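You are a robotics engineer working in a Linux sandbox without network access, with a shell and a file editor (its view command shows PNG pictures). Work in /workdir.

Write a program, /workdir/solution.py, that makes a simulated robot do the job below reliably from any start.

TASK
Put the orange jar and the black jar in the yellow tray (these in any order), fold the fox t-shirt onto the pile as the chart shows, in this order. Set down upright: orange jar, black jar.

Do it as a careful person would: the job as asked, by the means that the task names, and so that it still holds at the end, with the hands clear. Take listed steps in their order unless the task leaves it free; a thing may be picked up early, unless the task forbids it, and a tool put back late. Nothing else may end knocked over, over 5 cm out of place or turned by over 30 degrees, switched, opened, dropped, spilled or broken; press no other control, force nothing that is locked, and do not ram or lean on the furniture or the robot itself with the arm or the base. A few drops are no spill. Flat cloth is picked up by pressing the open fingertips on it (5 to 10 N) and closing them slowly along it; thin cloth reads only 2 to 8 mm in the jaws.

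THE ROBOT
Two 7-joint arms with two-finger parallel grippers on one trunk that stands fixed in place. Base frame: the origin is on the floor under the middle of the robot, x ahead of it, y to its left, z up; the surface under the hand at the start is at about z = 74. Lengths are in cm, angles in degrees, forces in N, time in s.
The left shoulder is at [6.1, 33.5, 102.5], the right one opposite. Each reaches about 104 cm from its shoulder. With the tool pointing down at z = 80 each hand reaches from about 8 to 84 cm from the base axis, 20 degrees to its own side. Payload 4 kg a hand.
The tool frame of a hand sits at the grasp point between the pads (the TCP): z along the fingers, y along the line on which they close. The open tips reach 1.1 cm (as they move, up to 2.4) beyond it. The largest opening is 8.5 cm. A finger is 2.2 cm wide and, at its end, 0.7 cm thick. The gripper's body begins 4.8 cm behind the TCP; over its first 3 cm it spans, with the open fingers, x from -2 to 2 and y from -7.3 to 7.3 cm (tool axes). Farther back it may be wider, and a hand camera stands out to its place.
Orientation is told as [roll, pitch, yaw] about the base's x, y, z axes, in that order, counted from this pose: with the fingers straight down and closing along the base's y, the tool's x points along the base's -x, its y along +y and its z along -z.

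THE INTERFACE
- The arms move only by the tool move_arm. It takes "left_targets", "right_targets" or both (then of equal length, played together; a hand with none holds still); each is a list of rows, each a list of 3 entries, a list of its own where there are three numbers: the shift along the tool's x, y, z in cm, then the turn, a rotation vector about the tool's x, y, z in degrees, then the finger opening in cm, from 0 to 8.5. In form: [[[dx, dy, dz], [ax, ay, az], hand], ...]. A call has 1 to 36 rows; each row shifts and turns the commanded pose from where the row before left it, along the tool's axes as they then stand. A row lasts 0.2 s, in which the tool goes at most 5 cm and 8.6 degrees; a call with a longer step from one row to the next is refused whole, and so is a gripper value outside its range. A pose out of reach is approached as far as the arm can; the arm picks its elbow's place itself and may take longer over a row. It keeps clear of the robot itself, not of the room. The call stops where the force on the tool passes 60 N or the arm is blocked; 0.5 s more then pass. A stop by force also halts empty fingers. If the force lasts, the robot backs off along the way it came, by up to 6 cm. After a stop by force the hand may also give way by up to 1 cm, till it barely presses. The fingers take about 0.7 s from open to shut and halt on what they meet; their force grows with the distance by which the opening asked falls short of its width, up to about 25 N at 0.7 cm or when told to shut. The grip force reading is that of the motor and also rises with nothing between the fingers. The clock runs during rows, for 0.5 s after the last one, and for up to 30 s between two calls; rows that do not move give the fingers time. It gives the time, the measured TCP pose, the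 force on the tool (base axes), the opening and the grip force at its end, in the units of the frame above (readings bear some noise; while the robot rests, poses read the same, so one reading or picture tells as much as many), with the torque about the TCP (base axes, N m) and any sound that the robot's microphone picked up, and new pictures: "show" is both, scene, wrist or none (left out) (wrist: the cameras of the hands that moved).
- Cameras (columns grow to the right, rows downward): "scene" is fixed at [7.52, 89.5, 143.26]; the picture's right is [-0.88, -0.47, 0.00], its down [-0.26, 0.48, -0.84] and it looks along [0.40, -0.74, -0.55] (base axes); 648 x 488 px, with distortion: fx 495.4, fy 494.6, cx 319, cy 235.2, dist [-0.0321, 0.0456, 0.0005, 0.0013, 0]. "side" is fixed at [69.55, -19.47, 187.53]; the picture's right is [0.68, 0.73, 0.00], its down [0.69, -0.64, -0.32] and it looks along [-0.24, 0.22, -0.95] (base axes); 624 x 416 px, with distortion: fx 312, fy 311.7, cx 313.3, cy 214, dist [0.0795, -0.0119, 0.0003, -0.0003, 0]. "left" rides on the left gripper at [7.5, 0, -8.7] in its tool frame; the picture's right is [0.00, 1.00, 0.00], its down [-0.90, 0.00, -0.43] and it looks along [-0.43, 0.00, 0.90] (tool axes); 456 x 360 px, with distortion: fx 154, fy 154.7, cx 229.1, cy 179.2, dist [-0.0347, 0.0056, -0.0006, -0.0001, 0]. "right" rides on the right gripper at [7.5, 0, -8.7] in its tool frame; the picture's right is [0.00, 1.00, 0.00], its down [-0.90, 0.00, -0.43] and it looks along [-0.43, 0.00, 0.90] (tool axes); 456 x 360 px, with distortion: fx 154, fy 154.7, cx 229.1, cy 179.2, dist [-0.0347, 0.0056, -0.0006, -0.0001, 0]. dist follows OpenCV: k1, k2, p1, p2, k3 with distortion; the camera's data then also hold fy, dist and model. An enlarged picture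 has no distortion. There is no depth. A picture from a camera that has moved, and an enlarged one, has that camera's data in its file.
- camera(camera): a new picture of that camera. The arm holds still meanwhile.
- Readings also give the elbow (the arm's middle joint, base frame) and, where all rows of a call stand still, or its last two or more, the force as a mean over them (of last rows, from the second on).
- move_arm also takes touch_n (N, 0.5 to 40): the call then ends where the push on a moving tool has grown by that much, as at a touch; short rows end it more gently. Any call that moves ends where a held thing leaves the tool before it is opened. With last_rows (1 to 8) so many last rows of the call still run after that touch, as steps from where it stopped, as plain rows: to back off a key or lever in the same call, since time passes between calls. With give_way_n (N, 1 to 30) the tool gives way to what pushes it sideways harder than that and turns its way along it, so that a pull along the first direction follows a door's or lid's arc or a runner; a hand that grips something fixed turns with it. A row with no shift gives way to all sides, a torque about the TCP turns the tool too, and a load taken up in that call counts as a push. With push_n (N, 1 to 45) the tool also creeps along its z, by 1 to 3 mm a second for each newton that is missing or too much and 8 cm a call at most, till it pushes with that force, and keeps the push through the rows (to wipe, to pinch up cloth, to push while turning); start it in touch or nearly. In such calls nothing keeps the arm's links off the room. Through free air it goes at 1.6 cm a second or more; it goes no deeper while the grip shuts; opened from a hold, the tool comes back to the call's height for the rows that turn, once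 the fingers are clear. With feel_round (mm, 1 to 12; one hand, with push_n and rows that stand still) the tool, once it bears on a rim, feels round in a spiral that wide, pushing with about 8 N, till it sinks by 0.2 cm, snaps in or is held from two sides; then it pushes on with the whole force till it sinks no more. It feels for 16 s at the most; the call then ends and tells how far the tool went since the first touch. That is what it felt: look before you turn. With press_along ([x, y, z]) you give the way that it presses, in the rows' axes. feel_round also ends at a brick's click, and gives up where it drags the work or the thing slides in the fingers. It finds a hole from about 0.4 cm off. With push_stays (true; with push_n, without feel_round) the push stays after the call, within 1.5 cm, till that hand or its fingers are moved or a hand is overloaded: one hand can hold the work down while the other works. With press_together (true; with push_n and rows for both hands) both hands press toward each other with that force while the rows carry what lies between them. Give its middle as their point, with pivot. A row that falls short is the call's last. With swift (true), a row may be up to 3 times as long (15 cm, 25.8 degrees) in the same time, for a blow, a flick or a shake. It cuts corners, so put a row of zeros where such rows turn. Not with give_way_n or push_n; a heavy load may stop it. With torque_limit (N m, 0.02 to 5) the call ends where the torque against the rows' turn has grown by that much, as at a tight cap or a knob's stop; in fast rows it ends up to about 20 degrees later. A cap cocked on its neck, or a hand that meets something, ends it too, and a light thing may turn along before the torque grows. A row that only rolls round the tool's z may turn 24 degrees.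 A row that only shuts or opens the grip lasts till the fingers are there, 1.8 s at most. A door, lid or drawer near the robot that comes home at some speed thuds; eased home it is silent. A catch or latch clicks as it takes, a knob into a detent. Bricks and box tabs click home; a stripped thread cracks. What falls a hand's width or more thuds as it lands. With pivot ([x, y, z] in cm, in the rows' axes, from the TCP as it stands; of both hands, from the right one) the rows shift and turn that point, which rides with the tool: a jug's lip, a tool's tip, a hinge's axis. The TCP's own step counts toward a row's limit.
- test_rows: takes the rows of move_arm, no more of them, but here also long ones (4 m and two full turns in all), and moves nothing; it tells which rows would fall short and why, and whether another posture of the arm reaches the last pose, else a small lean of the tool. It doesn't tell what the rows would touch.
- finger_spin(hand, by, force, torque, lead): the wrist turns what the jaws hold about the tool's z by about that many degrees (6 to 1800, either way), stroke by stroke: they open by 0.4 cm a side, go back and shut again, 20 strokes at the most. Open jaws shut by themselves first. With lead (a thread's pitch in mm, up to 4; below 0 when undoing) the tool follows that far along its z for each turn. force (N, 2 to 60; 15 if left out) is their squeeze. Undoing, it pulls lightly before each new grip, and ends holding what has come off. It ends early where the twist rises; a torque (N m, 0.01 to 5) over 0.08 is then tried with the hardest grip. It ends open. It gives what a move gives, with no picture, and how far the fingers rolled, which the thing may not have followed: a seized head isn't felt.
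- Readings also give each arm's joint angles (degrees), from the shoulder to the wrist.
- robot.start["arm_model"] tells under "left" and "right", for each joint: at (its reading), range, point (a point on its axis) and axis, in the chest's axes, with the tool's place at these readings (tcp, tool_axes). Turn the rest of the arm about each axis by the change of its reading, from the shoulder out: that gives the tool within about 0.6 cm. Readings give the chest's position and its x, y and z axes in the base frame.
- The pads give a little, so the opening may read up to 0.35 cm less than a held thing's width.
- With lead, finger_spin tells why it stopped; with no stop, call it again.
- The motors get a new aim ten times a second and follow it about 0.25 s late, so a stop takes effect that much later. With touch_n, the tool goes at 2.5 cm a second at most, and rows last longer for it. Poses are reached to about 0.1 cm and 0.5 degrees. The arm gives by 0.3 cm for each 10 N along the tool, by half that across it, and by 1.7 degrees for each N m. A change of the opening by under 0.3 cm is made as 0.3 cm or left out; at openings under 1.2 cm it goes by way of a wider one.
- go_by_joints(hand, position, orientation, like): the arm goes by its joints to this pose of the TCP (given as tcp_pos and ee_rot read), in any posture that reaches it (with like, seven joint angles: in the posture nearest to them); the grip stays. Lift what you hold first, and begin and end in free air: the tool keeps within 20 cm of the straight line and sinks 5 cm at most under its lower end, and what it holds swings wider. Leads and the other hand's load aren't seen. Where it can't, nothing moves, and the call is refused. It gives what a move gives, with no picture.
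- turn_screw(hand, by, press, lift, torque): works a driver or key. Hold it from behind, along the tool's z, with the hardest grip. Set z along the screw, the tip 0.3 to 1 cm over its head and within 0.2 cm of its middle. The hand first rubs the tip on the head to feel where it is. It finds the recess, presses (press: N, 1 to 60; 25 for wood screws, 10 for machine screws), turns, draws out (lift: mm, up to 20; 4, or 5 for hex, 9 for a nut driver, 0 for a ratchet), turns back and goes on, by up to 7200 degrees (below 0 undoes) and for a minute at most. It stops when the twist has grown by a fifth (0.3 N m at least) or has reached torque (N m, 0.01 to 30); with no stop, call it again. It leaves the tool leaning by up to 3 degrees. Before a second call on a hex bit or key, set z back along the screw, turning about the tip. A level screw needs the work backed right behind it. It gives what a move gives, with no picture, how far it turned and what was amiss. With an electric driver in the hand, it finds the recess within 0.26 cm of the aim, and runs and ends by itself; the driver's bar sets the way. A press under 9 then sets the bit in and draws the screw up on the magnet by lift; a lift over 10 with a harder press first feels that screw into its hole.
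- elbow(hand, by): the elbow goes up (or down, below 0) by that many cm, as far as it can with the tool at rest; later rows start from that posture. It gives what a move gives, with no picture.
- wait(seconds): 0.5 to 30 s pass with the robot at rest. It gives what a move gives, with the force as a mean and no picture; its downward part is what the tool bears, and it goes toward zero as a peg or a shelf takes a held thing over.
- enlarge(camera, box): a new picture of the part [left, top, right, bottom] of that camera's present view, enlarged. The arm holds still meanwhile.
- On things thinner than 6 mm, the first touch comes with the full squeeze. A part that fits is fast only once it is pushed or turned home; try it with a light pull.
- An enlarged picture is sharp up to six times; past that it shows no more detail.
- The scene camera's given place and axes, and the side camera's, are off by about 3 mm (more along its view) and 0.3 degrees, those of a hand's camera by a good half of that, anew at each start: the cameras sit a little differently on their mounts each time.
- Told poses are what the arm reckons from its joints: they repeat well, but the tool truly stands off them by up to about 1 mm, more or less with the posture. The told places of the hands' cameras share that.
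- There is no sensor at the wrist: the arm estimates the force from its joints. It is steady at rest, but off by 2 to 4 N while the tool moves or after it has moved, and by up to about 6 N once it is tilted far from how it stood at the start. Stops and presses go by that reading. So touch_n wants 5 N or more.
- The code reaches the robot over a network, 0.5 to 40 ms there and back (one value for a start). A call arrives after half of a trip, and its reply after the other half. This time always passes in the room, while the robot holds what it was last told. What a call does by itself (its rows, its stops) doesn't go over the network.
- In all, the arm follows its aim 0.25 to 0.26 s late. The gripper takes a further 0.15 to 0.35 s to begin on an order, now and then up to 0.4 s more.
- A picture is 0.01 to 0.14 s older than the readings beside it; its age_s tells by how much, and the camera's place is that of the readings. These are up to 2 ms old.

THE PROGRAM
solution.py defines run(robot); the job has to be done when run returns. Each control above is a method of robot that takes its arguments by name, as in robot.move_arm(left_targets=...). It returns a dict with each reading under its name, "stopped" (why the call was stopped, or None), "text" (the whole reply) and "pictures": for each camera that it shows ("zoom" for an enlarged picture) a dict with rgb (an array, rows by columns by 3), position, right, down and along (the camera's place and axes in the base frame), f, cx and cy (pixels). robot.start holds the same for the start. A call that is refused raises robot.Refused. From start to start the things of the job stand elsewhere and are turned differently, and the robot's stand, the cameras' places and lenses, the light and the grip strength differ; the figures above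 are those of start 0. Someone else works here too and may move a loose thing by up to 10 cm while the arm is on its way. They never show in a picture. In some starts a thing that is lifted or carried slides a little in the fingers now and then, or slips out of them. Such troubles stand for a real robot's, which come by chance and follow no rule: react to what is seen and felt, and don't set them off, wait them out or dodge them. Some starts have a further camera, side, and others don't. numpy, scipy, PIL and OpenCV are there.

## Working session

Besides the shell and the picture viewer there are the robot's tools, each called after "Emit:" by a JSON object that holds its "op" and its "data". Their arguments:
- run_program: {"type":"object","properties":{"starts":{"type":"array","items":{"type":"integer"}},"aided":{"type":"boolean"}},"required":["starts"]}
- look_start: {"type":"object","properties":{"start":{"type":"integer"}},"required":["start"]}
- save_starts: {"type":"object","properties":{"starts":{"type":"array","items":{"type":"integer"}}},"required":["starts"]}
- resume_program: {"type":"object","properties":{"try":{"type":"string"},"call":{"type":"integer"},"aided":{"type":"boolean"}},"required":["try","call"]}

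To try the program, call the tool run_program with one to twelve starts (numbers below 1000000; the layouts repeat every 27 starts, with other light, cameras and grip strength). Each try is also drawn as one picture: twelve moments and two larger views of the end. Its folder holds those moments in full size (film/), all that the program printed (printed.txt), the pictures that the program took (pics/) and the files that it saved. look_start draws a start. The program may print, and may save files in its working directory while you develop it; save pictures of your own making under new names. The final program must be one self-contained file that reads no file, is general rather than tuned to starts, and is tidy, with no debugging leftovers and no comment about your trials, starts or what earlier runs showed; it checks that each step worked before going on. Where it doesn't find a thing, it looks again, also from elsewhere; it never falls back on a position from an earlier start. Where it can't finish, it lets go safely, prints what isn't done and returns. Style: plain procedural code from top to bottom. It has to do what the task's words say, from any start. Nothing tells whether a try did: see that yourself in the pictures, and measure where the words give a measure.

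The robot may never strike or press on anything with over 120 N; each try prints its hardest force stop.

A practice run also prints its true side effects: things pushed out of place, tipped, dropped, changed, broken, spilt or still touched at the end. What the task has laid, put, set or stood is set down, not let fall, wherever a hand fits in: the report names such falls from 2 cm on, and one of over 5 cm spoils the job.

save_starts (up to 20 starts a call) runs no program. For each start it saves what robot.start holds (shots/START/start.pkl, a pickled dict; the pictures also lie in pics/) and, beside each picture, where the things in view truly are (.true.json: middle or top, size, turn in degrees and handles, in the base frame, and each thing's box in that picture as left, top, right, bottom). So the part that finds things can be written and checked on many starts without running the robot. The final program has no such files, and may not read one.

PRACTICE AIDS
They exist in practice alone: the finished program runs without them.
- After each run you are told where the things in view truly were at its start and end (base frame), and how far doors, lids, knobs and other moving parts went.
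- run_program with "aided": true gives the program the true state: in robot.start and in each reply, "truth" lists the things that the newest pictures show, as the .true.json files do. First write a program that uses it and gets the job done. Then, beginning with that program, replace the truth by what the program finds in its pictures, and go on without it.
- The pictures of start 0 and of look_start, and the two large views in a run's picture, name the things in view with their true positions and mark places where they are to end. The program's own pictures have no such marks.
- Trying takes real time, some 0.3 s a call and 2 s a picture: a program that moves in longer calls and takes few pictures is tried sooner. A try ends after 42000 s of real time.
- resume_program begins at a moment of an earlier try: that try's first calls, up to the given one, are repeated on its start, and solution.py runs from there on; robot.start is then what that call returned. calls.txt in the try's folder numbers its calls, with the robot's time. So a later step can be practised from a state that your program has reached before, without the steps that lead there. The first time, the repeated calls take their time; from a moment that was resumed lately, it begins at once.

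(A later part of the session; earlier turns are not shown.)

Emit:
{"op": "run_program", "data": {"starts": [1622,1653,1686,1714,1747,1779,1792,1834,1836,1884,1910,1925], "aided": true}}

```text
start 1622: the program ran to its end; ended at 225 s after 134 calls; force stops 0; side effects: shirt pile tipped; shirt pile tipped; shirt pile was pushed out of place; shirt pile was pushed out of place; shirt pile is still touched; picture: runs/018_start1622/film.png
truly, at the start (base frame, cm): orange jar middle [34.7, 37.3, 76.6], turned -104.0 degrees; jar tray top [53.1, 33.2, 74.4], turned -66.0 degrees; black jar middle [37.5, 25.4, 76.6], turned -67.0 degrees; fox t-shirt middle [71.6, -51.2, 77.6], its own corners (two of the hem, then the upper outer ends) [[63.8, -50.0, 74.2], [71.1, -50.0, 74.2], [75.1, -60.9, 74.1], [67.3, -42.2, 74.1]], the middle of its top edge [79.6, -53.5, 74.5], 19% lying open; folded shirt middle [43.5, -34.3, 77.1], turned -91.0 degrees; folded shirt middle [44.5, -34.1, 75.0], turned -94.0 degrees; yellow tray middle [53.1, 33.2, 75.2], turned -66.0 degrees
truly, at the end (base frame, cm):

start 1653: the program ran to its end; ended at 206 s after 132 calls; force stops 0; side effects: none; picture: runs/018_start1653/film.png
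truly, at the start (base frame, cm): orange jar middle [38.2, 62.0, 76.6], turned -103.0 degrees; jar tray top [58.1, 49.7, 74.4], turned -119.0 degrees; black jar middle [42.5, 51.2, 76.6], turned -103.0 degrees; fox t-shirt middle [73.4, -16.1, 77.6], its own corners (two of the hem, then the upper outer ends) [[66.0, -13.2, 74.2], [73.2, -14.8, 74.2], [74.5, -26.4, 74.1], [71.3, -6.4, 74.1]], the middle of its top edge [80.6, -20.3, 74.5], 19% lying open; folded shirt middle [42.2, -24.4, 77.1], turned -86.0 degrees; yellow tray middle [58.1, 49.7, 75.2], turned -119.0 degrees; folded shirt middle [43.4, -23.7, 75.0], turned -89.0 degrees
truly, at the end (base frame, cm): orange jar middle [59.9, 52.8, 77.0], turned 95.0 degrees; jar tray top [58.1, 49.7, 74.4], turned -119.0 degrees; black jar middle [56.0, 46.4, 77.0], turned -77.0 degrees; fox t-shirt middle [39.6, -28.6, 80.1], its own corners (two of the hem, then the upper outer ends) [[36.8, -35.8, 75.3], [48.7, -32.5, 78.6], [38.0, -29.9, 81.2], [39.4, -20.8, 79.2]], the middle of its top edge [50.0, -25.8, 79.4], 25% lying open; folded shirt middle [42.2, -24.4, 77.1], turned -86.0 degrees; folded shirt middle [43.4, -23.7, 75.0], turned -89.0 degrees; yellow tray middle [58.1, 49.7, 75.2], turned -119.0 degrees

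start 1686: the program ran to its end; ended at 233 s after 136 calls; force stops 0; side effects: none; picture: runs/018_start1686/film.png
truly, at the start (base frame, cm): orange jar middle [38.1, 40.3, 76.6], turned -88.0 degrees; jar tray top [60.2, 37.9, 74.4], turned -86.0 degrees; black jar middle [44.8, 31.7, 76.6], turned -106.0 degrees; fox t-shirt middle [79.7, -36.5, 77.6], its own corners (two of the hem, then the upper outer ends) [[72.1, -38.5, 74.2], [78.7, -35.6, 74.2], [86.7, -44.2, 74.1], [72.2, -29.9, 74.1]], the middle of its top edge [88.0, -35.6, 74.5], 19% lying open; folded shirt middle [45.8, -31.6, 77.1], turned -114.0 degrees; folded shirt middle [46.7, -31.2, 75.0], turned -117.0 degrees; yellow tray middle [60.2, 37.9, 75.2], turned -86.0 degrees; folding chart middle [90.6, -9.2, 87.3], turned -101.0 degrees
truly, at the end (base frame, cm): orange jar middle [60.3, 41.3, 77.0], turned -173.0 degrees; jar tray top [60.2, 37.9, 74.4], turned -86.0 degrees; black jar middle [60.6, 33.6, 77.0], turned -9.0 degrees; fox t-shirt middle [39.8, -33.8, 80.4], its own corners (two of the hem, then the upper outer ends) [[50.2, -33.6, 80.1], [50.0, -35.7, 79.8], [41.8, -35.7, 80.0], [37.7, -33.0, 82.0]], the middle of its top edge [38.9, -41.7, 81.5], 26% lying open; folded shirt middle [45.8, -31.6, 77.1], turned -114.0 degrees; folded shirt middle [46.7, -31.2, 75.0], turned -117.0 degrees; yellow tray middle [60.2, 37.9, 75.2], turned -86.0 degrees

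start 1714: the program ran to its end; ended at 227 s after 135 calls; force stops 0; side effects: none; picture: runs/018_start1714/film.png
truly, at the start (base frame, cm): orange jar middle [34.4, 46.4, 76.6], turned -99.0 degrees; jar tray top [53.4, 46.4, 74.4], turned -70.0 degrees; black jar middle [41.0, 38.5, 76.6], turned -73.0 degrees; fox t-shirt middle [73.1, -31.0, 77.6], its own corners (two of the hem, then the upper outer ends) [[65.2, -32.0, 74.2], [72.2, -30.0, 74.2], [79.0, -39.6, 74.1], [66.5, -23.5, 74.1]], the middle of its top edge [81.4, -31.2, 74.5], 19% lying open; yellow tray middle [53.4, 46.4, 75.2], turned -70.0 degrees; folding chart middle [83.5, 5.3, 87.3], turned -73.0 degrees; folded shirt middle [40.2, -37.5, 77.1], turned -94.0 degrees; folded shirt middle [41.2, -37.6, 75.0], turned -96.0 degrees
truly, at the end (base frame, cm): orange jar middle [52.5, 49.6, 77.0], turned 167.0 degrees; jar tray top [53.4, 46.4, 74.4], turned -70.0 degrees; black jar middle [54.4, 42.7, 77.0], turned 29.0 degrees; fox t-shirt middle [36.6, -43.7, 79.3], its own corners (two of the hem, then the upper outer ends) [[49.2, -32.2, 79.4], [42.7, -42.4, 81.0], [37.5, -45.9, 79.8], [28.7, -44.3, 81.1]], the middle of its top edge [39.0, -52.5, 78.6], 31% lying open; folded shirt middle [40.2, -37.5, 77.1], turned -94.0 degrees; folded shirt middle [41.2, -37.6, 75.0], turned -96.0 degrees; yellow tray middle [53.4, 46.4, 75.2], turned -70.0 degrees; folding chart middle [83.5, 5.3, 87.3], turned -73.0 degrees

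start 1747: the program ran to its end; ended at 225 s after 134 calls; force stops 0; side effects: none; picture: runs/018_start1747/film.png
truly, at the start (base frame, cm): orange jar middle [38.3, 38.7, 76.6], turned -108.0 degrees; jar tray top [57.6, 32.7, 74.4], turned -108.0 degrees; black jar middle [45.0, 26.0, 76.6], turned -61.0 degrees; fox t-shirt middle [80.7, -45.3, 77.6], its own corners (two of the hem, then the upper outer ends) [[73.2, -47.8, 74.2], [79.7, -44.5, 74.2], [88.2, -52.5, 74.1], [72.8, -39.2, 74.1]], the middle of its top edge [88.9, -43.8, 74.5], 19% lying open; yellow tray middle [57.6, 32.7, 75.2], turned -108.0 degrees; folded shirt middle [42.8, -50.0, 77.1], turned -92.0 degrees; folded shirt middle [43.8, -49.9, 75.0], turned -94.0 degrees
truly, at the end (base frame, cm): orange jar middle [56.6, 29.2, 77.0], turned -46.0 degrees; jar tray top [57.6, 32.7, 74.4], turned -108.0 degrees; black jar middle [58.7, 36.1, 77.0], turned -154.0 degrees; fox t-shirt middle [37.4, -48.9, 79.4], its own corners (two of the hem, then the upper outer ends) [[33.9, -52.3, 83.5], [49.9, -54.4, 79.4], [29.7, -47.2, 77.9], [36.9, -50.4, 81.0]], the middle of its top edge [42.3, -39.5, 80.3], 28% lying open; folded shirt middle [42.8, -50.0, 77.1], turned -92.0 degrees; folded shirt middle [43.8, -49.9, 75.0], turned -94.0 degrees; yellow tray middle [57.6, 32.7, 75.2], turned -108.0 degrees

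start 1779: the program ran to its end; ended at 242 s after 138 calls; force stops 0; side effects: none; picture: runs/018_start1779/film.png
truly, at the start (base frame, cm): orange jar middle [29.0, 33.0, 76.6], turned -98.0 degrees; jar tray top [51.7, 18.7, 74.4], turned -99.0 degrees; black jar middle [32.1, 25.2, 76.6], turned -82.0 degrees; fox t-shirt middle [64.8, -49.0, 77.6], its own corners (two of the hem, then the upper outer ends) [[56.9, -49.4, 74.2], [64.0, -47.9, 74.2], [70.0, -57.9, 74.1], [58.8, -41.0, 74.1]], the middle of its top edge [73.1, -49.7, 74.5], 20% lying open; yellow tray middle [51.7, 18.7, 75.2], turned -99.0 degrees; folded shirt middle [37.0, -41.7, 77.1], turned -65.0 degrees; folded shirt middle [37.7, -41.1, 75.0], turned -67.0 degrees; folding chart middle [79.7, -9.3, 87.3], turned -98.0 degrees
truly, at the end (base frame, cm): orange jar middle [52.3, 22.1, 77.0], turned 165.0 degrees; jar tray top [51.7, 18.8, 74.4], turned -99.0 degrees; black jar middle [50.9, 15.1, 77.0], turned 20.0 degrees; fox t-shirt middle [32.5, -37.7, 78.7], its own corners (two of the hem, then the upper outer ends) [[37.6, -34.4, 78.7], [45.5, -41.1, 81.5], [25.1, -36.0, 80.1], [25.2, -35.9, 77.4]], the middle of its top edge [26.0, -26.9, 74.2], 33% lying open; yellow tray middle [51.7, 18.8, 75.2], turned -99.0 degrees; folded shirt middle [37.0, -41.7, 77.1], turned -65.0 degrees; folded shirt middle [37.7, -41.1, 75.0], turned -67.0 degrees; folding chart middle [79.7, -9.3, 87.3], turned -98.0 degrees

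start 1792: the program ran to its end; ended at 216 s after 136 calls; force stops 0; side effects: none; picture: runs/018_start1792/film.png
truly, at the start (base frame, cm): orange jar middle [36.2, 43.8, 76.6], turned -94.0 degrees; jar tray top [57.7, 47.4, 74.4], turned -63.0 degrees; black jar middle [41.1, 35.7, 76.6], turned -69.0 degrees; fox t-shirt middle [71.4, -35.7, 77.6], its own corners (two of the hem, then the upper outer ends) [[63.8, -33.7, 74.2], [71.0, -34.5, 74.2], [73.6, -45.9, 74.1], [68.2, -26.3, 74.1]], the middle of its top edge [79.1, -39.0, 74.5], 20% lying open; folded shirt middle [39.3, -30.5, 77.1], turned -94.0 degrees; yellow tray middle [57.7, 47.4, 75.2], turned -63.0 degrees; folded shirt middle [40.3, -30.5, 75.0], turned -96.0 degrees; folding chart middle [81.8, -2.6, 87.3], turned -98.0 degrees
truly, at the end (base frame, cm): orange jar middle [56.0, 50.4, 77.0], turned -178.0 degrees; jar tray top [57.7, 47.4, 74.4], turned -63.0 degrees; black jar middle [59.9, 43.6, 77.0], turned 53.0 degrees; fox t-shirt middle [37.4, 16.7, 75.3], its own corners (two of the hem, then the upper outer ends) [[29.5, 20.7, 75.1], [27.9, 15.3, 74.6], [35.7, 16.8, 77.1], [37.2, 20.4, 75.6]], the middle of its top edge [26.2, 18.5, 74.3], 27% lying open; folded shirt middle [39.3, -30.5, 77.1], turned -94.0 degrees; folded shirt middle [40.3, -30.5, 75.0], turned -96.0 degrees; yellow tray middle [57.7, 47.4, 75.2], turned -63.0 degrees; folding chart middle [81.8, -2.6, 87.3], turned -98.0 degrees

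start 1834: the program ran to its end; ended at 209 s after 119 calls; force stops 0; side effects: none; picture: runs/018_start1834/film.png
truly, at the start (base frame, cm): orange jar middle [34.9, 51.2, 76.6], turned -95.0 degrees; jar tray top [58.5, 48.1, 74.4], turned -74.0 degrees; black jar middle [38.7, 39.6, 76.6], turned -67.0 degrees; fox t-shirt middle [74.7, -31.1, 77.6], its own corners (two of the hem, then the upper outer ends) [[66.8, -31.6, 74.2], [73.9, -30.0, 74.2], [80.0, -40.0, 74.1], [68.6, -23.2, 74.1]], the middle of its top edge [83.0, -31.8, 74.5], 20% lying open; yellow tray middle [58.5, 48.1, 75.2], turned -74.0 degrees; folded shirt middle [41.4, -37.1, 77.1], turned -63.0 degrees
truly, at the end (base frame, cm): orange jar middle [57.5, 51.8, 77.0], turned 158.0 degrees; jar tray top [58.5, 48.1, 74.4], turned -74.0 degrees; black jar middle [59.5, 45.1, 77.0], turned 28.0 degrees; fox t-shirt middle [47.3, 15.5, 74.8], its own corners (two of the hem, then the upper outer ends) [[68.6, 15.4, 75.8], [68.5, 12.7, 75.9], [37.7, 12.9, 77.0], [41.7, 17.8, 75.2]], the middle of its top edge [27.8, 17.4, 74.2], 49% lying open; folded shirt middle [41.4, -37.1, 77.1], turned -63.0 degrees; folded shirt middle [42.1, -36.7, 75.0], turned -65.0 degrees; folding chart middle [82.3, 1.9, 87.3], turned -99.0 degrees; yellow tray middle [58.5, 48.1, 75.2], turned -74.0 degrees

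start 1836: the program ran to its end; ended at 193 s after 122 calls; force stops 0; side effects: none; picture: runs/018_start1836/film.png
truly, at the start (base frame, cm): orange jar middle [36.1, 47.5, 76.6], turned -117.0 degrees; jar tray top [55.8, 47.4, 74.4], turned -103.0 degrees; black jar middle [40.8, 39.0, 76.6], turned -89.0 degrees; fox t-shirt middle [71.7, -37.6, 77.6], its own corners (two of the hem, then the upper outer ends) [[64.4, -34.6, 74.2], [71.5, -36.3, 74.2], [72.7, -47.9, 74.1], [69.7, -27.9, 74.1]], the middle of its top edge [78.9, -41.8, 74.5], 19% lying open; yellow tray middle [55.8, 47.4, 75.2], turned -103.0 degrees
truly, at the end (base frame, cm): orange jar middle [55.3, 44.2, 77.0], turned -64.0 degrees; jar tray top [55.8, 47.4, 74.4], turned -103.0 degrees; black jar middle [56.8, 51.6, 77.0], turned 180.0 degrees; fox t-shirt middle [46.6, -6.8, 74.8], its own corners (two of the hem, then the upper outer ends) [[68.6, -5.2, 75.0], [69.0, -7.9, 75.7], [40.2, -10.2, 77.3], [36.8, -8.9, 74.8]], the middle of its top edge [26.8, -7.1, 74.2], 51% lying open; folded shirt middle [39.0, -46.5, 77.1], turned -100.0 degrees; folded shirt middle [40.0, -46.7, 75.0], turned -102.0 degrees; yellow tray middle [55.8, 47.4, 75.2], turned -103.0 degrees; folding chart middle [82.6, -3.2, 87.3], turned -83.0 degrees

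start 1884: the program ran to its end; ended at 224 s after 130 calls; force stops 0; side effects: none; picture: runs/018_start1884/film.png
truly, at the start (base frame, cm): orange jar middle [33.5, 34.8, 76.6], turned -93.0 degrees; jar tray top [55.3, 34.1, 74.4], turned -71.0 degrees; black jar middle [38.8, 26.0, 76.6], turned -110.0 degrees; fox t-shirt middle [70.5, -51.0, 77.6], its own corners (two of the hem, then the upper outer ends) [[62.6, -50.3, 74.2], [69.9, -49.9, 74.2], [74.4, -60.7, 74.1], [65.8, -42.3, 74.1]], the middle of its top edge [78.6, -53.0, 74.5], 20% lying open; folded shirt middle [41.0, -40.4, 77.1], turned -68.0 degrees; yellow tray middle [55.3, 34.1, 75.2], turned -71.0 degrees; folded shirt middle [41.7, -39.6, 75.0], turned -70.0 degrees
truly, at the end (base frame, cm): orange jar middle [54.3, 37.7, 77.0], turned -168.0 degrees; jar tray top [55.3, 34.1, 74.4], turned -71.0 degrees; black jar middle [56.4, 31.1, 77.0], turned 12.0 degrees; fox t-shirt middle [41.5, -47.4, 77.7], its own corners (two of the hem, then the upper outer ends) [[42.7, -29.2, 77.9], [55.7, -40.3, 78.5], [51.3, -49.8, 78.8], [22.8, -49.6, 74.1]], the middle of its top edge [46.2, -57.9, 74.3], 44% lying open; folded shirt middle [41.0, -40.4, 77.1], turned -68.0 degrees; folded shirt middle [41.7, -39.6, 75.0], turned -70.0 degrees; yellow tray middle [55.3, 34.1, 75.2], turned -71.0 degrees

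start 1910: the program ran to its end; ended at 204 s after 123 calls; force stops 0; side effects: none; picture: runs/018_start1910/film.png
truly, at the start (base frame, cm): orange jar middle [33.5, 28.6, 76.6], turned -107.0 degrees; jar tray top [57.0, 19.5, 74.4], turned -114.0 degrees; black jar middle [40.0, 20.4, 76.6], turned -104.0 degrees; fox t-shirt middle [71.2, -56.5, 77.6], its own corners (two of the hem, then the upper outer ends) [[63.6, -54.5, 74.2], [70.8, -55.3, 74.2], [73.6, -66.6, 74.1], [67.9, -47.1, 74.1]], the middle of its top edge [78.9, -59.7, 74.5], 20% lying open; yellow tray middle [57.0, 19.5, 75.2], turned -114.0 degrees; folded shirt middle [41.3, -60.6, 77.1], turned -105.0 degrees; folded shirt middle [42.3, -60.5, 75.0], turned -108.0 degrees; folding chart middle [85.5, -21.6, 87.3], turned -97.0 degrees
truly, at the end (base frame, cm): orange jar middle [55.6, 16.4, 77.0], turned -31.0 degrees; jar tray top [57.0, 19.5, 74.4], turned -114.0 degrees; black jar middle [58.6, 22.7, 77.0], turned 164.0 degrees; fox t-shirt middle [47.8, -11.2, 74.8], its own corners (two of the hem, then the upper outer ends) [[70.0, -11.2, 75.9], [67.5, -12.8, 75.0], [39.6, -15.1, 76.4], [40.4, -9.5, 75.2]], the middle of its top edge [28.1, -11.0, 74.2], 48% lying open; yellow tray middle [57.0, 19.5, 75.2], turned -114.0 degrees; folded shirt middle [41.3, -60.6, 77.1], turned -105.0 degrees; folded shirt middle [42.3, -60.5, 75.0], turned -108.0 degrees

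start 1925: the program ran to its end; ended at 211 s after 133 calls; force stops 0; side effects: none; picture: runs/018_start1925/film.png
truly, at the start (base frame, cm): orange jar middle [41.2, 57.2, 76.6], turned -80.0 degrees; jar tray top [57.6, 55.0, 74.4], turned -71.0 degrees; black jar middle [43.7, 48.6, 76.6], turned -93.0 degrees; fox t-shirt middle [73.7, -29.8, 77.6], its own corners (two of the hem, then the upper outer ends) [[66.3, -27.0, 74.2], [73.5, -28.5, 74.2], [74.9, -40.1, 74.1], [71.5, -20.1, 74.1]], the middle of its top edge [81.0, -33.8, 74.5], 20% lying open; yellow tray middle [57.6, 55.0, 75.2], turned -71.0 degrees; folded shirt middle [46.2, -18.1, 77.1], turned -100.0 degrees; folded shirt middle [47.1, -18.3, 75.0], turned -103.0 degrees
truly, at the end (base frame, cm): orange jar middle [56.7, 58.2, 77.0], turned 171.0 degrees; jar tray top [57.6, 55.0, 74.4], turned -71.0 degrees; black jar middle [58.9, 51.7, 77.0], turned -45.0 degrees; fox t-shirt middle [41.3, -21.8, 79.4], its own corners (two of the hem, then the upper outer ends) [[53.4, -7.7, 76.4], [51.7, -28.4, 81.0], [41.6, -23.9, 78.7], [33.0, -19.4, 78.9]], the middle of its top edge [43.6, -19.6, 80.7], 32% lying open; folded shirt middle [45.7, -18.3, 77.1], turned -96.0 degrees; folded shirt middle [46.9, -18.5, 75.0], turned -101.0 degrees
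```

```bash
cd /workdir && ls && ls runs | tail -30 && wc -l src/*.py dev/*.py
```

```text
__pycache__
dev
pics
runs
shots
solution.py
src
start0
tmp
016_start1172
016_start1201
016_start1235
016_start1266
016_start1295
016_start972
017_start1298
017_start1329
017_start1362
017_start1400
017_start1424
017_start1447
017_start1473
017_start1511
017_start1534
017_start1558
017_start1566
017_start1617
018_start1622
018_start1653
018_start1686
018_start1714
018_start1747
018_start1779
018_start1792
018_start1834
018_start1836
018_start1884
018_start1910
018_start1925
   244 src/a_motion.py
   167 src/b_pictures.py
   210 src/c_room.py
   238 src/d_jars.py
   120 src/e_cloth.py
    69 src/f_spread.py
   225 src/g_fold.py
    13 dev/build.py
    47 dev/dbg.py
    28 dev/e1.py
    37 dev/e10.py
    32 dev/e11.py
     9 dev/e2.py
    35 dev/e3.py
    12 dev/e4.py
    18 dev/e5.py
    15 dev/e6.py
    25 dev/e7.py
    22 dev/e8.py
    27 dev/e9.py
     8 dev/ed.py
    12 dev/elb.py
    29 dev/fake.py
    28 dev/ik.py
    13 dev/last.py
    49 dev/lib0.py
    10 dev/mon.py
    10 dev/mont.py
    26 dev/off.py
    12 dev/ov.py
    10 dev/pin.py
    30 dev/st.py
    18 dev/stage.py
     9 dev/summ.py
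    13 dev/t1.py
     9 dev/t2.py
    10 dev/t3.py
    11 dev/t4.py
    10 dev/t5.py
    11 dev/t6.py
     8 dev/t7.py
     8 dev/t8.py
  1937 total
```

```bash
cd /workdir && cat src/g_fold.py && cat dev/e11.py && cat dev/dbg.py
```

```text
# ---------------------------------------------------------------- folding the shirt

FOLD_LINE = 9.2


def fit_shirt(view, guess, half_widths):
    """The frame of the flat shirt from its outline, and how far hem, sides and shoulders are from where they should be.

    A side's half width is None while that side is not folded in.
    """
    parts = []
    for side, half in zip((1, -1), half_widths):
        corner, chest, shoulder = (15.6, 16.3, 12.5) if half is None else (half, half, half - 1)
        parts += [np.linspace(*np.array(ends) * [1, side], 8) for ends in (
            ([22, 1], [22, corner - 1]), ([21, corner], [-1, chest]), ([-21.8, 6], [-22 + 0.45 * (shoulder - 5.6), shoulder]))]
    parts = np.array(parts + [[[-20.7 - 1.2 * (across / 5.4) ** 2, across] for across in np.linspace(-5, 5, 8)]])
    distances = distances_to(view["mask"])

    def misses(values):
        skew = np.where(parts[..., :1] > 0, values[3], values[4])
        return sample(distances, to_world(values, parts + skew * parts[..., ::-1] * [1, 0]))

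    fit = optimize.least_squares(lambda values: np.append(misses(values), 3 * values[3:]), [*guess, 0, 0],
                                 loss="soft_l1", f_scale=0.5, diff_step=None, x_scale=[1, 1, 3, 0.05, 0.05],
                                 jac=lambda values: optimize.approx_fprime(
                                     values, lambda v: np.append(misses(v), 3 * v[3:]), [0.1, 0.1, 0.3, 0.005, 0.005]))
    return fit.x[:3], misses(fit.x)


def reach_along(view, frame, start, direction):
    """The last point of cloth on a line from a point in a frame, along a bearing in that frame."""
    line = np.asarray(start) + np.arange(0, 30, 0.1)[:, None] * unit(direction)
    return line[np.argmax(sample(view["mask"].astype(np.float32), to_world(frame, line)) < 0.5)]


def wish(point, height, heading, lean=(0, 0), opening=0.0):
    """Like a pose, but with the place of the fingertips and their height above the table."""
    return np.array([*point, height, heading, *lean, opening], float)


def pose_for(wished):
    pose = tips_at(wished, wished[2])
    pose[:2] -= 2.3 * tool_axes(pose)[:2, 2]
    return pose


def troubles(hand, pose):
    """How much a pose is near things, near the end of the wrist's roll, cramped and strained."""
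    wrist = wrist_of(pose)
    centres, radii = hand_balls(pose)
    room = min(clearance(centres, radii)[radii > 1.5].min(), (centres[:, 2] - radii)[radii > 2].min() - TABLE + 1)
    return np.maximum(0, [2 * (2 - room), (abs(pose[3] - outward(hand, wrist)) - 145) / 6,
                          (29 - norm((wrist - SHOULDER[hand])[:2])) / 1.5, 3 * strain(hand, pose)])


def settle(wishes, leeway, guess):
    """Turns and leans the hands from what is wished, about as far as the leeway allows, till the arms are at ease.

    The leeway is in degrees: of the heading, of the lean along the heading and of the lean across it.
    """
    def poses(changes):
        return {hand: pose_for(wished + [0, 0, 0, turn, *to_world([0, 0, wished[3] + turn], lean), 0])
                for (hand, wished), (turn, *lean) in zip(wishes.items(), changes.reshape(-1, 3))}

    def misses(changes):
        arms = [arm_balls(hand, pose) for hand, pose in poses(changes).items()]
        crowding = max(0, 6 - gap_between(*arms)) if len(arms) == 2 else 0
        return np.hstack([((changes - 0.6 * guess).reshape(-1, 3) / leeway).ravel(), 1.2 * crowding,
                          *[troubles(hand, pose) for hand, pose in poses(changes).items()]])

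    best = optimize.least_squares(misses, guess + 1, lambda changes: optimize.approx_fprime(changes, misses, 0.3),
                                  x_scale=10, ftol=0.01, max_nfev=25)
    return 2 * best.cost, poses(best.x), best.x


def plan(courses, leeways):
    """The easiest way for the hands to follow these courses of wishes: poses for each hand.

    Either hand may take a course, with its camera on either side; a dict of courses fixes the hands.
    """
    if isinstance(courses, dict):
        shares = [courses]
    else:
        shares = [dict(zip(hands, courses)) for hands in (HANDS, HANDS[::-1])]
    options = []
    for share in shares:
        for flips in itertools.product((0, 180), repeat=len(share)):
            option, winding = {}, 0
            for (hand, course), flip in zip(share.items(), flips):
                rolls = np.array([wished[3] + flip - outward(hand, wished) for wished in course])
                middle = (rolls.min() + rolls.max()) / 2
                option[hand] = np.array(course) + [0, 0, 0, flip + wrap(middle) - middle, 0, 0, 0]
                winding += (wrap(middle) / 150) ** 2
            options.append([winding, option, [], np.zeros(3 * len(share))])
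    while True:
        best = min(options, key=lambda option: option[0])
        cost, option, steps, changes = best
        if len(steps) == len(leeways):
            ways = {hand: np.array([step[hand] for step in steps]) for hand in option}
            log_plan(cost, ways)  #DBG
            return ways
        more, poses, best[3] = settle({hand: course[len(steps)] for hand, course in option.items()}, leeways[len(steps)], changes)
        best[0] += more
        steps.append(poses)


PINCHING, CARRYING, LAYING = (18, 14, 2), (30, 25, 25), (18, 20, 15)


def pinned_stroke(grips, inwards, start, end, height):
    """Opens or shuts the hands, between shares of their grips' openings, so that the inner fingers stay in place."""
    ways = {}
    for (hand, grip), inward in zip(grips.items(), inwards):
        closing = unit(grip[3] + 90) * np.sign(unit(grip[3] + 90) @ unit(inward))
        widths = grip[6] * np.linspace(start, end, 7)
        ways[hand] = [changed(tips_at(changed(grip, [*(closing * (grip[6] - width) / 2), 0], width), height),
                              opening=asked if asked > 1.25 else 1.3 * (end > start))
                      for width, asked in zip(widths, [*widths[1:], widths[-1]])]
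    move(ways)


def pinch_edges(grips, inwards):
    """Pins the cloth with each hand's inner finger and gathers its edge against it with the outer one."""
    press = V["press"]
    if not move({hand: [tips_at(grip, 1.5), tips_at(grip, -press)] for hand, grip in grips.items()}, pace=[2.2, 0.9]):
        return False
    pinned_stroke(grips, inwards, 1, 0, -press)
    move({hand: [pose_of(hand)] * 2 for hand in grips})
    return holds_cloth(grips)


def slide_off(leavings, slide, opening):
    """Opens the hands a little and moves them on along these bearings, which strokes the held edges flat."""
    move({hand: [changed(pose_of(hand), [*(far * unit(way)), up], opening)
                 for far, up in ((0, 0), (slide, 0), (slide + 1, 1.5), (slide + 1, 8))]
          for hand, way in leavings.items()}, pace=[1, 1.2, 2, 4])


def fold_side(view, frame, side):
    """Folds a side of the shirt in, with its sleeve."""
    inward = frame[2] - side * 90
    hem = reach_along(view, frame, [10, side * 12], 0)[0] - V["hemgrip"]
    outline = to_local(frame, view["outline"])
    sleeve = np.clip(outline[np.argmax(side * outline[:, 1] - 0.2 * np.abs(outline[:, 0] + 11)), 0], -12.5, -9)
    courses = []
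    for along, line, lean in ((hem, V["hline"], V["lean"]), (sleeve, V["sline"], V["lean"] / 3)):
        across = np.mean([side * reach_along(view, frame, [along + step, 0], side * 90)[1] for step in (-1, 0, 1)]) - V["bite"]
        flap = across - line
        course = [wish(to_world(frame, [along, side * (across + 1.7)]), 0, inward + 90, unit(inward), 3.4)]
        for share, rise, tilt in ((0.6, 0.45, 0.2), (0, 0.8, 0.5), (-0.6, 0.5, 0.8), (V["short"] / flap - 1, 0, 1)):
            course.append(wish(to_world(frame, [along, side * (line + share * flap)]), max(V["low"] + (0.5 if flap > 10 else 0), rise * flap),
                               inward + 90, -tilt * lean * unit(inward)))
        courses.append(course)
    ways = plan(courses, [PINCHING] + [CARRYING] * 3 + [LAYING])
    grips = {hand: way[0] for hand, way in ways.items()}
    if not (hover(grips) and pinch_edges(grips, [inward] * 2)):
        release(grips)
        return False
    log("pinched")  #DBG
    done = move({hand: way[1:] for hand, way in ways.items()}, pace=2.5) and holds_cloth(ways)
    slide_off(dict.fromkeys(ways, inward), V["bite"] + V["sslide"], V["slet"])
    return done


def corner_wish(view, frame, pin, out, heading, tilt):
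    """The wish for a pinch whose inner finger is on the pin and whose outer one is beside the cloth, along the bearing out."""
    lines = [pin + step * unit(out + 90) for step in (-1, 0, 1)]
    opening = np.clip(max(norm(reach_along(view, frame, line, out) - line) for line in lines) + 0.9, 3.2, 6.5)
    apart = 12 * (unit(frame[2] - np.sign(pin[1]) * 90) @ unit(heading)) * unit(heading)
    return wish(to_world(frame, pin + opening / 2 * unit(out)), 0, heading, apart - tilt * unit(frame[2] + out), opening)


def stacking_course(view, frame, side, angle, middle):
    """One hand's wishes: take the hem to the shoulder, take both, turn the packet over and draw it onto the pile."""
    shoulder, hem = (side * reach_along(view, frame, [along, 0], side * 90)[1] for along in (V["pinat"], 19.5))
    across = np.clip(min(shoulder, 9.4) - V["inset"] - V["hwide"], hem - 3.0, hem - 1.5)
    first = np.array([reach_along(view, frame, [10, side * across], 0)[0] - V["hbite"], side * across])
    pin = np.array([V["pinat"], side * min(across + V["hwide"], shoulder - 1.5)])
    inward = frame[2] - side * 90
    heading = frame[2] + side * angle + 90
    course = [corner_wish(view, frame, first, side * angle, heading, 4)]
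    for share, rise in ((0.12, 0.38), (0.3, 0.72), (0.5, 0.92), (0.7, 0.76), (0.9, 0.4)):
        course.append(wish(to_world(frame, first + share * (pin - first)), rise * (first[0] - pin[0]) / 2,
                           heading - side * share * 2 * angle, (14 + 12 * rise * unit(angle)[1]) * unit(inward)))
    heading -= side * 2 * angle
    course.append(corner_wish(view, frame, pin, 180 - side * angle, heading, V["ttilt"]))
    pile = state["pile"]
    turn = wrap(pile[2] - frame[2])
    length = (first[0] - pin[0]) / 2 - 1.2
    end = np.array([(length - pin[0] - SHIRT_LENGTH / 2) / 2 - V["tback"], pin[1] - middle + side * V["twide"]])
    for share, height, roll in ((0.25, 0.42 * length, 0.28), (0.62, 0.78 * length, 0.6), (1, length + PILE_HEIGHT + 6, 1)):
        course.append(wish(to_world(frame, pin + [share * length, 0]), height, heading + side * roll * angle, 18 * unit(inward)))
    for back, height, roll in ((length + 1, length + 6, 1), (length + 0.5, length + 0.5, 1.1), (0.62 * length, 0.72 * length + 1, 1.4),
                               (0.25 * length, 0.4 * length + 1.5, 1.7), (0, V["tlow"], 2)):
        course.append(wish(to_world(pile, end - [back, 0]), PILE_HEIGHT + height, heading + turn + side * roll * angle,
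                           (18 + 8 * side) * unit(inward + turn)))
    return course


def fold_onto_pile(view, frame):
    """Folds the hem up to the collar, turns the packet over and lays it on the pile."""
    angles = V["phi"]
    middle = np.mean([reach_along(view, frame, [along, 0], way)[1] for along in (-17, -10, -3) for way in (90, -90)])
    courses = {hand: stacking_course(view, frame, side, angle, middle) for hand, side, angle in zip(HANDS, (1, -1), angles)}
    ways = plan(courses, [PINCHING] + [CARRYING] * 5 + [PINCHING] + [CARRYING] * 7 + [LAYING])
    hems, shoulders = ({hand: way[step] for hand, way in ways.items()} for step in (0, 6))
    if not (hover(hems) and pinch_edges(hems, [frame[2] + 180 + angles[0], frame[2] + 180 - angles[1]])):
        release(HANDS)
        return False
    watch2("pinched")  #DBG
    inwards = [frame[2] - angles[0], frame[2] + angles[1]]
    move({hand: [*way[1:6], tips_at(changed(way[6], [*(way[6][6] / 2 * unit(inward)), 0], 0), V["hlow"])]
          for (hand, way), inward in zip(ways.items(), inwards)}, pace=3.5)
    pinned_stroke(shoulders, inwards, 0, 1, V["hlow"])
    watch2("opened")  #DBG
    pinch_edges(shoulders, inwards)
    watch2("pinched")  #DBG
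    move({hand: way[7:11] for hand, way in ways.items()}, pace=3)
    watch2("mid", 8, 18)  #DBG
    done = move({hand: way[11:] for hand, way in ways.items()}, pace=2.5) and holds_cloth(ways)
    watch2("laid")  #DBG
    slide_off({"left": state["pile"][2] + angles[0], "right": state["pile"][2] - angles[1]}, V["tslide"], V["let"])
    return done


def pat(frame,spots,level):
    for sp in spots:
        pose=pose_for(wish(to_world(frame,sp),level,frame[2],(0,0),V['patw'])); pose[3]=outward('right',pose)+wrap(pose[3]-outward('right',pose))
        travel({'right':changed(pose,(0,0,7))}); move({'right':[pose,pose,changed(pose,(0,0,7))]},pace=[1.8,1,3.6])
def setV(k):
    V.update(press=0.2,let=[1.4,2.2][k%2],short=0.7,low=1.1,hemgrip=2,hline=8.2,sline=8.4,lean=[25,0][k//2%2],bite=2.1,sslide=0.5,slet=[1.3,2.2][k%2],
             hbite=2.2,pinat=-18.5,inset=2.2,hwide=0.25,hlow=1.2,
             phi=[(0,0),(45,45),(25,25),(0,0),(45,45),(25,25),(0,0),(45,45),(80,80),(0,0),(80,25),(45,45)][k],ttilt=8,tback=0.3,twide=0.3,tlow=1.6,tslide=4,patw=5)
def run(robot):
    begin(robot); log_truth(robot.start); k=START()//27%12
    setV(k); log(V)
    try:
        survey_front(); look_at_pile(); survey_back(); put_jars_in_tray()
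        state['work']=choose_place(FLAT_HALF,6); first=choose_place(SHAKEN_HALF,10); log('WORK',state['work'],first); w=first[2]
        drag_into_reach(look_at_shirt(46))
        v=look_at_shirt(); ax=long_axis(v['outline'])
        cs=[corner_toward(v['outline'],a,1.7) for a in (ax,ax+183)]
        if not hang_and_lay([dict(point=p,closing=i+90,opening=3.8,leeway=60,camera_side=i+180) for p,i in cs],first,30,-11,-1,(39,46)): return
        v=look_at_shirt()
        cs=[corner_toward(v['outline'],w+a,2.6) for a in (38,-30)]
        if not hang_and_lay([dict(point=p,closing=w+90,opening=3) for p,i in cs],state['work'],41,20,1,(24,31)): return
        v=look_at_shirt(); f,m=fit_shirt(v,state['work'],(None,None)); log('FIT',f,np.abs(m).max(1).astype(float))
        if np.abs(m).mean()>1.2: return
        for side,hw in ((1,(9,None)),(-1,(9,9))):
            ok=fold_side(v,f,side) or fold_side(look_at_shirt(),f,side); log('OK',ok)
            v=look_at_shirt(); f,m=fit_shirt(v,f,hw); log('FIT',f,m.mean(1).astype(float))
        look_at_pile()
        log('OK',fold_onto_pile(v,f))
        look_down('right',state['pile'],44,20,90)
        stereo('pile',state['pile'],7)
    except Exception as e:
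        import traceback; log(traceback.format_exc()); print('EXC',e)
import time, pickle, os, re, sys
T0=time.time()
LOG=open('log.txt','a')
def START():
    return int(re.search(r'start(\d+)',os.getcwd()).group(1))
def log(*a):
    a=[np.round(x,2).tolist() if isinstance(x,(np.ndarray,np.floating,float)) else x for x in a]
    print(f"[{time.time()-T0:.0f}s t={state['reading']['t']}]",*a,file=LOG,flush=True)
def log_truth(r):
    for t in r.get('truth') or []:
        state.setdefault('truth',{})[t['name']]=t
        if t['name']=='fox t-shirt':
            s=str([t[k] for k in('own_corners','neck','lies_open','top_z') if k in t])
            if s!=state.get('lastt'): log('    TRUE',s)
            state['lastt']=s
def log_move(ways,track):
    r=state['reading']
    log('  mv',' | '.join(f"{h[0]} {np.round(track[h][-1],1).tolist()} err{np.round((measured_pose(h)-track[h][-1])[:6],1).tolist()} F{r[h+'_ft_force']} w{r[h+'_width']} j{[round(j) for j in r[h+'_joint angles']]}" for h in ways).replace(', ',','),'n',len(track[list(ways)[0]])-1,(r['stopped'] or '')[:90])
    log_truth(r)
def save_pic(p,name):
    state['npic']=state.get('npic',0)+1
    name=f"p{state['npic']:02d}_{name}"
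    if isinstance(p,dict):
        cv2.imwrite(name+'.jpg',p['rgb'][:,:,::-1]); pickle.dump(p,open(name+'.pkl','wb'))
    else: cv2.imwrite(name+'.png',p[:,:,::-1] if p.ndim==3 else p)
    log('  pic',name)
def snap(c,name,box=None):
    r=state['robot'].camera(camera=c) if box is None else state['robot'].enlarge(camera=c,box=[int(b) for b in box])
    p=r['pictures'][c if box is None else 'zoom']; log_truth(r); save_pic(p,name+'_'+c); return p
def watch(name,point,size=40,cams=('scene','side')):
    for c in cams:
        if c not in state.setdefault('fixedcam',{}): state['fixedcam'][c]=state['robot'].camera(camera=c)['pictures'][c]
        p=state['fixedcam'][c]; d=np.array(point)-p['position']; z=d@p['along']; H,W=p['rgb'].shape[:2]
        u=p['cx']+p['f']*(d@p['right'])/z; v=p['cy']+p['f']*(d@p['down'])/z; b=min(size*p['f']/z,H/2); a=b*W/H
        u=np.clip(u,a,W-a); v=np.clip(v,b,H-b)
        snap(c,name,[u-a,v-b,u+a,v+b])
def log_plan(cost,ways):
    n=len(list(ways.values())[0])
    gaps=[round(gap_between(*[arm_balls(h,w[i]) for h,w in ways.items()])) for i in range(n)] if len(ways)==2 else ''
    log('PLAN',float(cost),'gaps',gaps,*[f"{h[0]} {np.round(w[0][[0,1,3,4,5]]).astype(int).tolist()}>{np.round(w[-1][[0,1,3,4,5]]).astype(int).tolist()} tr{np.round(np.max([troubles(h,p) for p in w],0)).astype(int).tolist()}".replace(', ',',') for h,w in ways.items()])
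V={}
def stereo(name,c,height=2,radius=16):
    for dx in (-5,5):
        travel({'right':overhead('right',np.array(c[:2])+[dx,0],32+height,90),'left':aside('left',c)})
        p=aimed_picture('right',c,radius,height); p['hand']='right'; save_pic(p,'st_'+name)
def watch2(name,down=0,size=14):
    watch(name,(pose_of('left')[:3]+pose_of('right')[:3])/2-[0,0,2+down],size,cams=('scene',))
```

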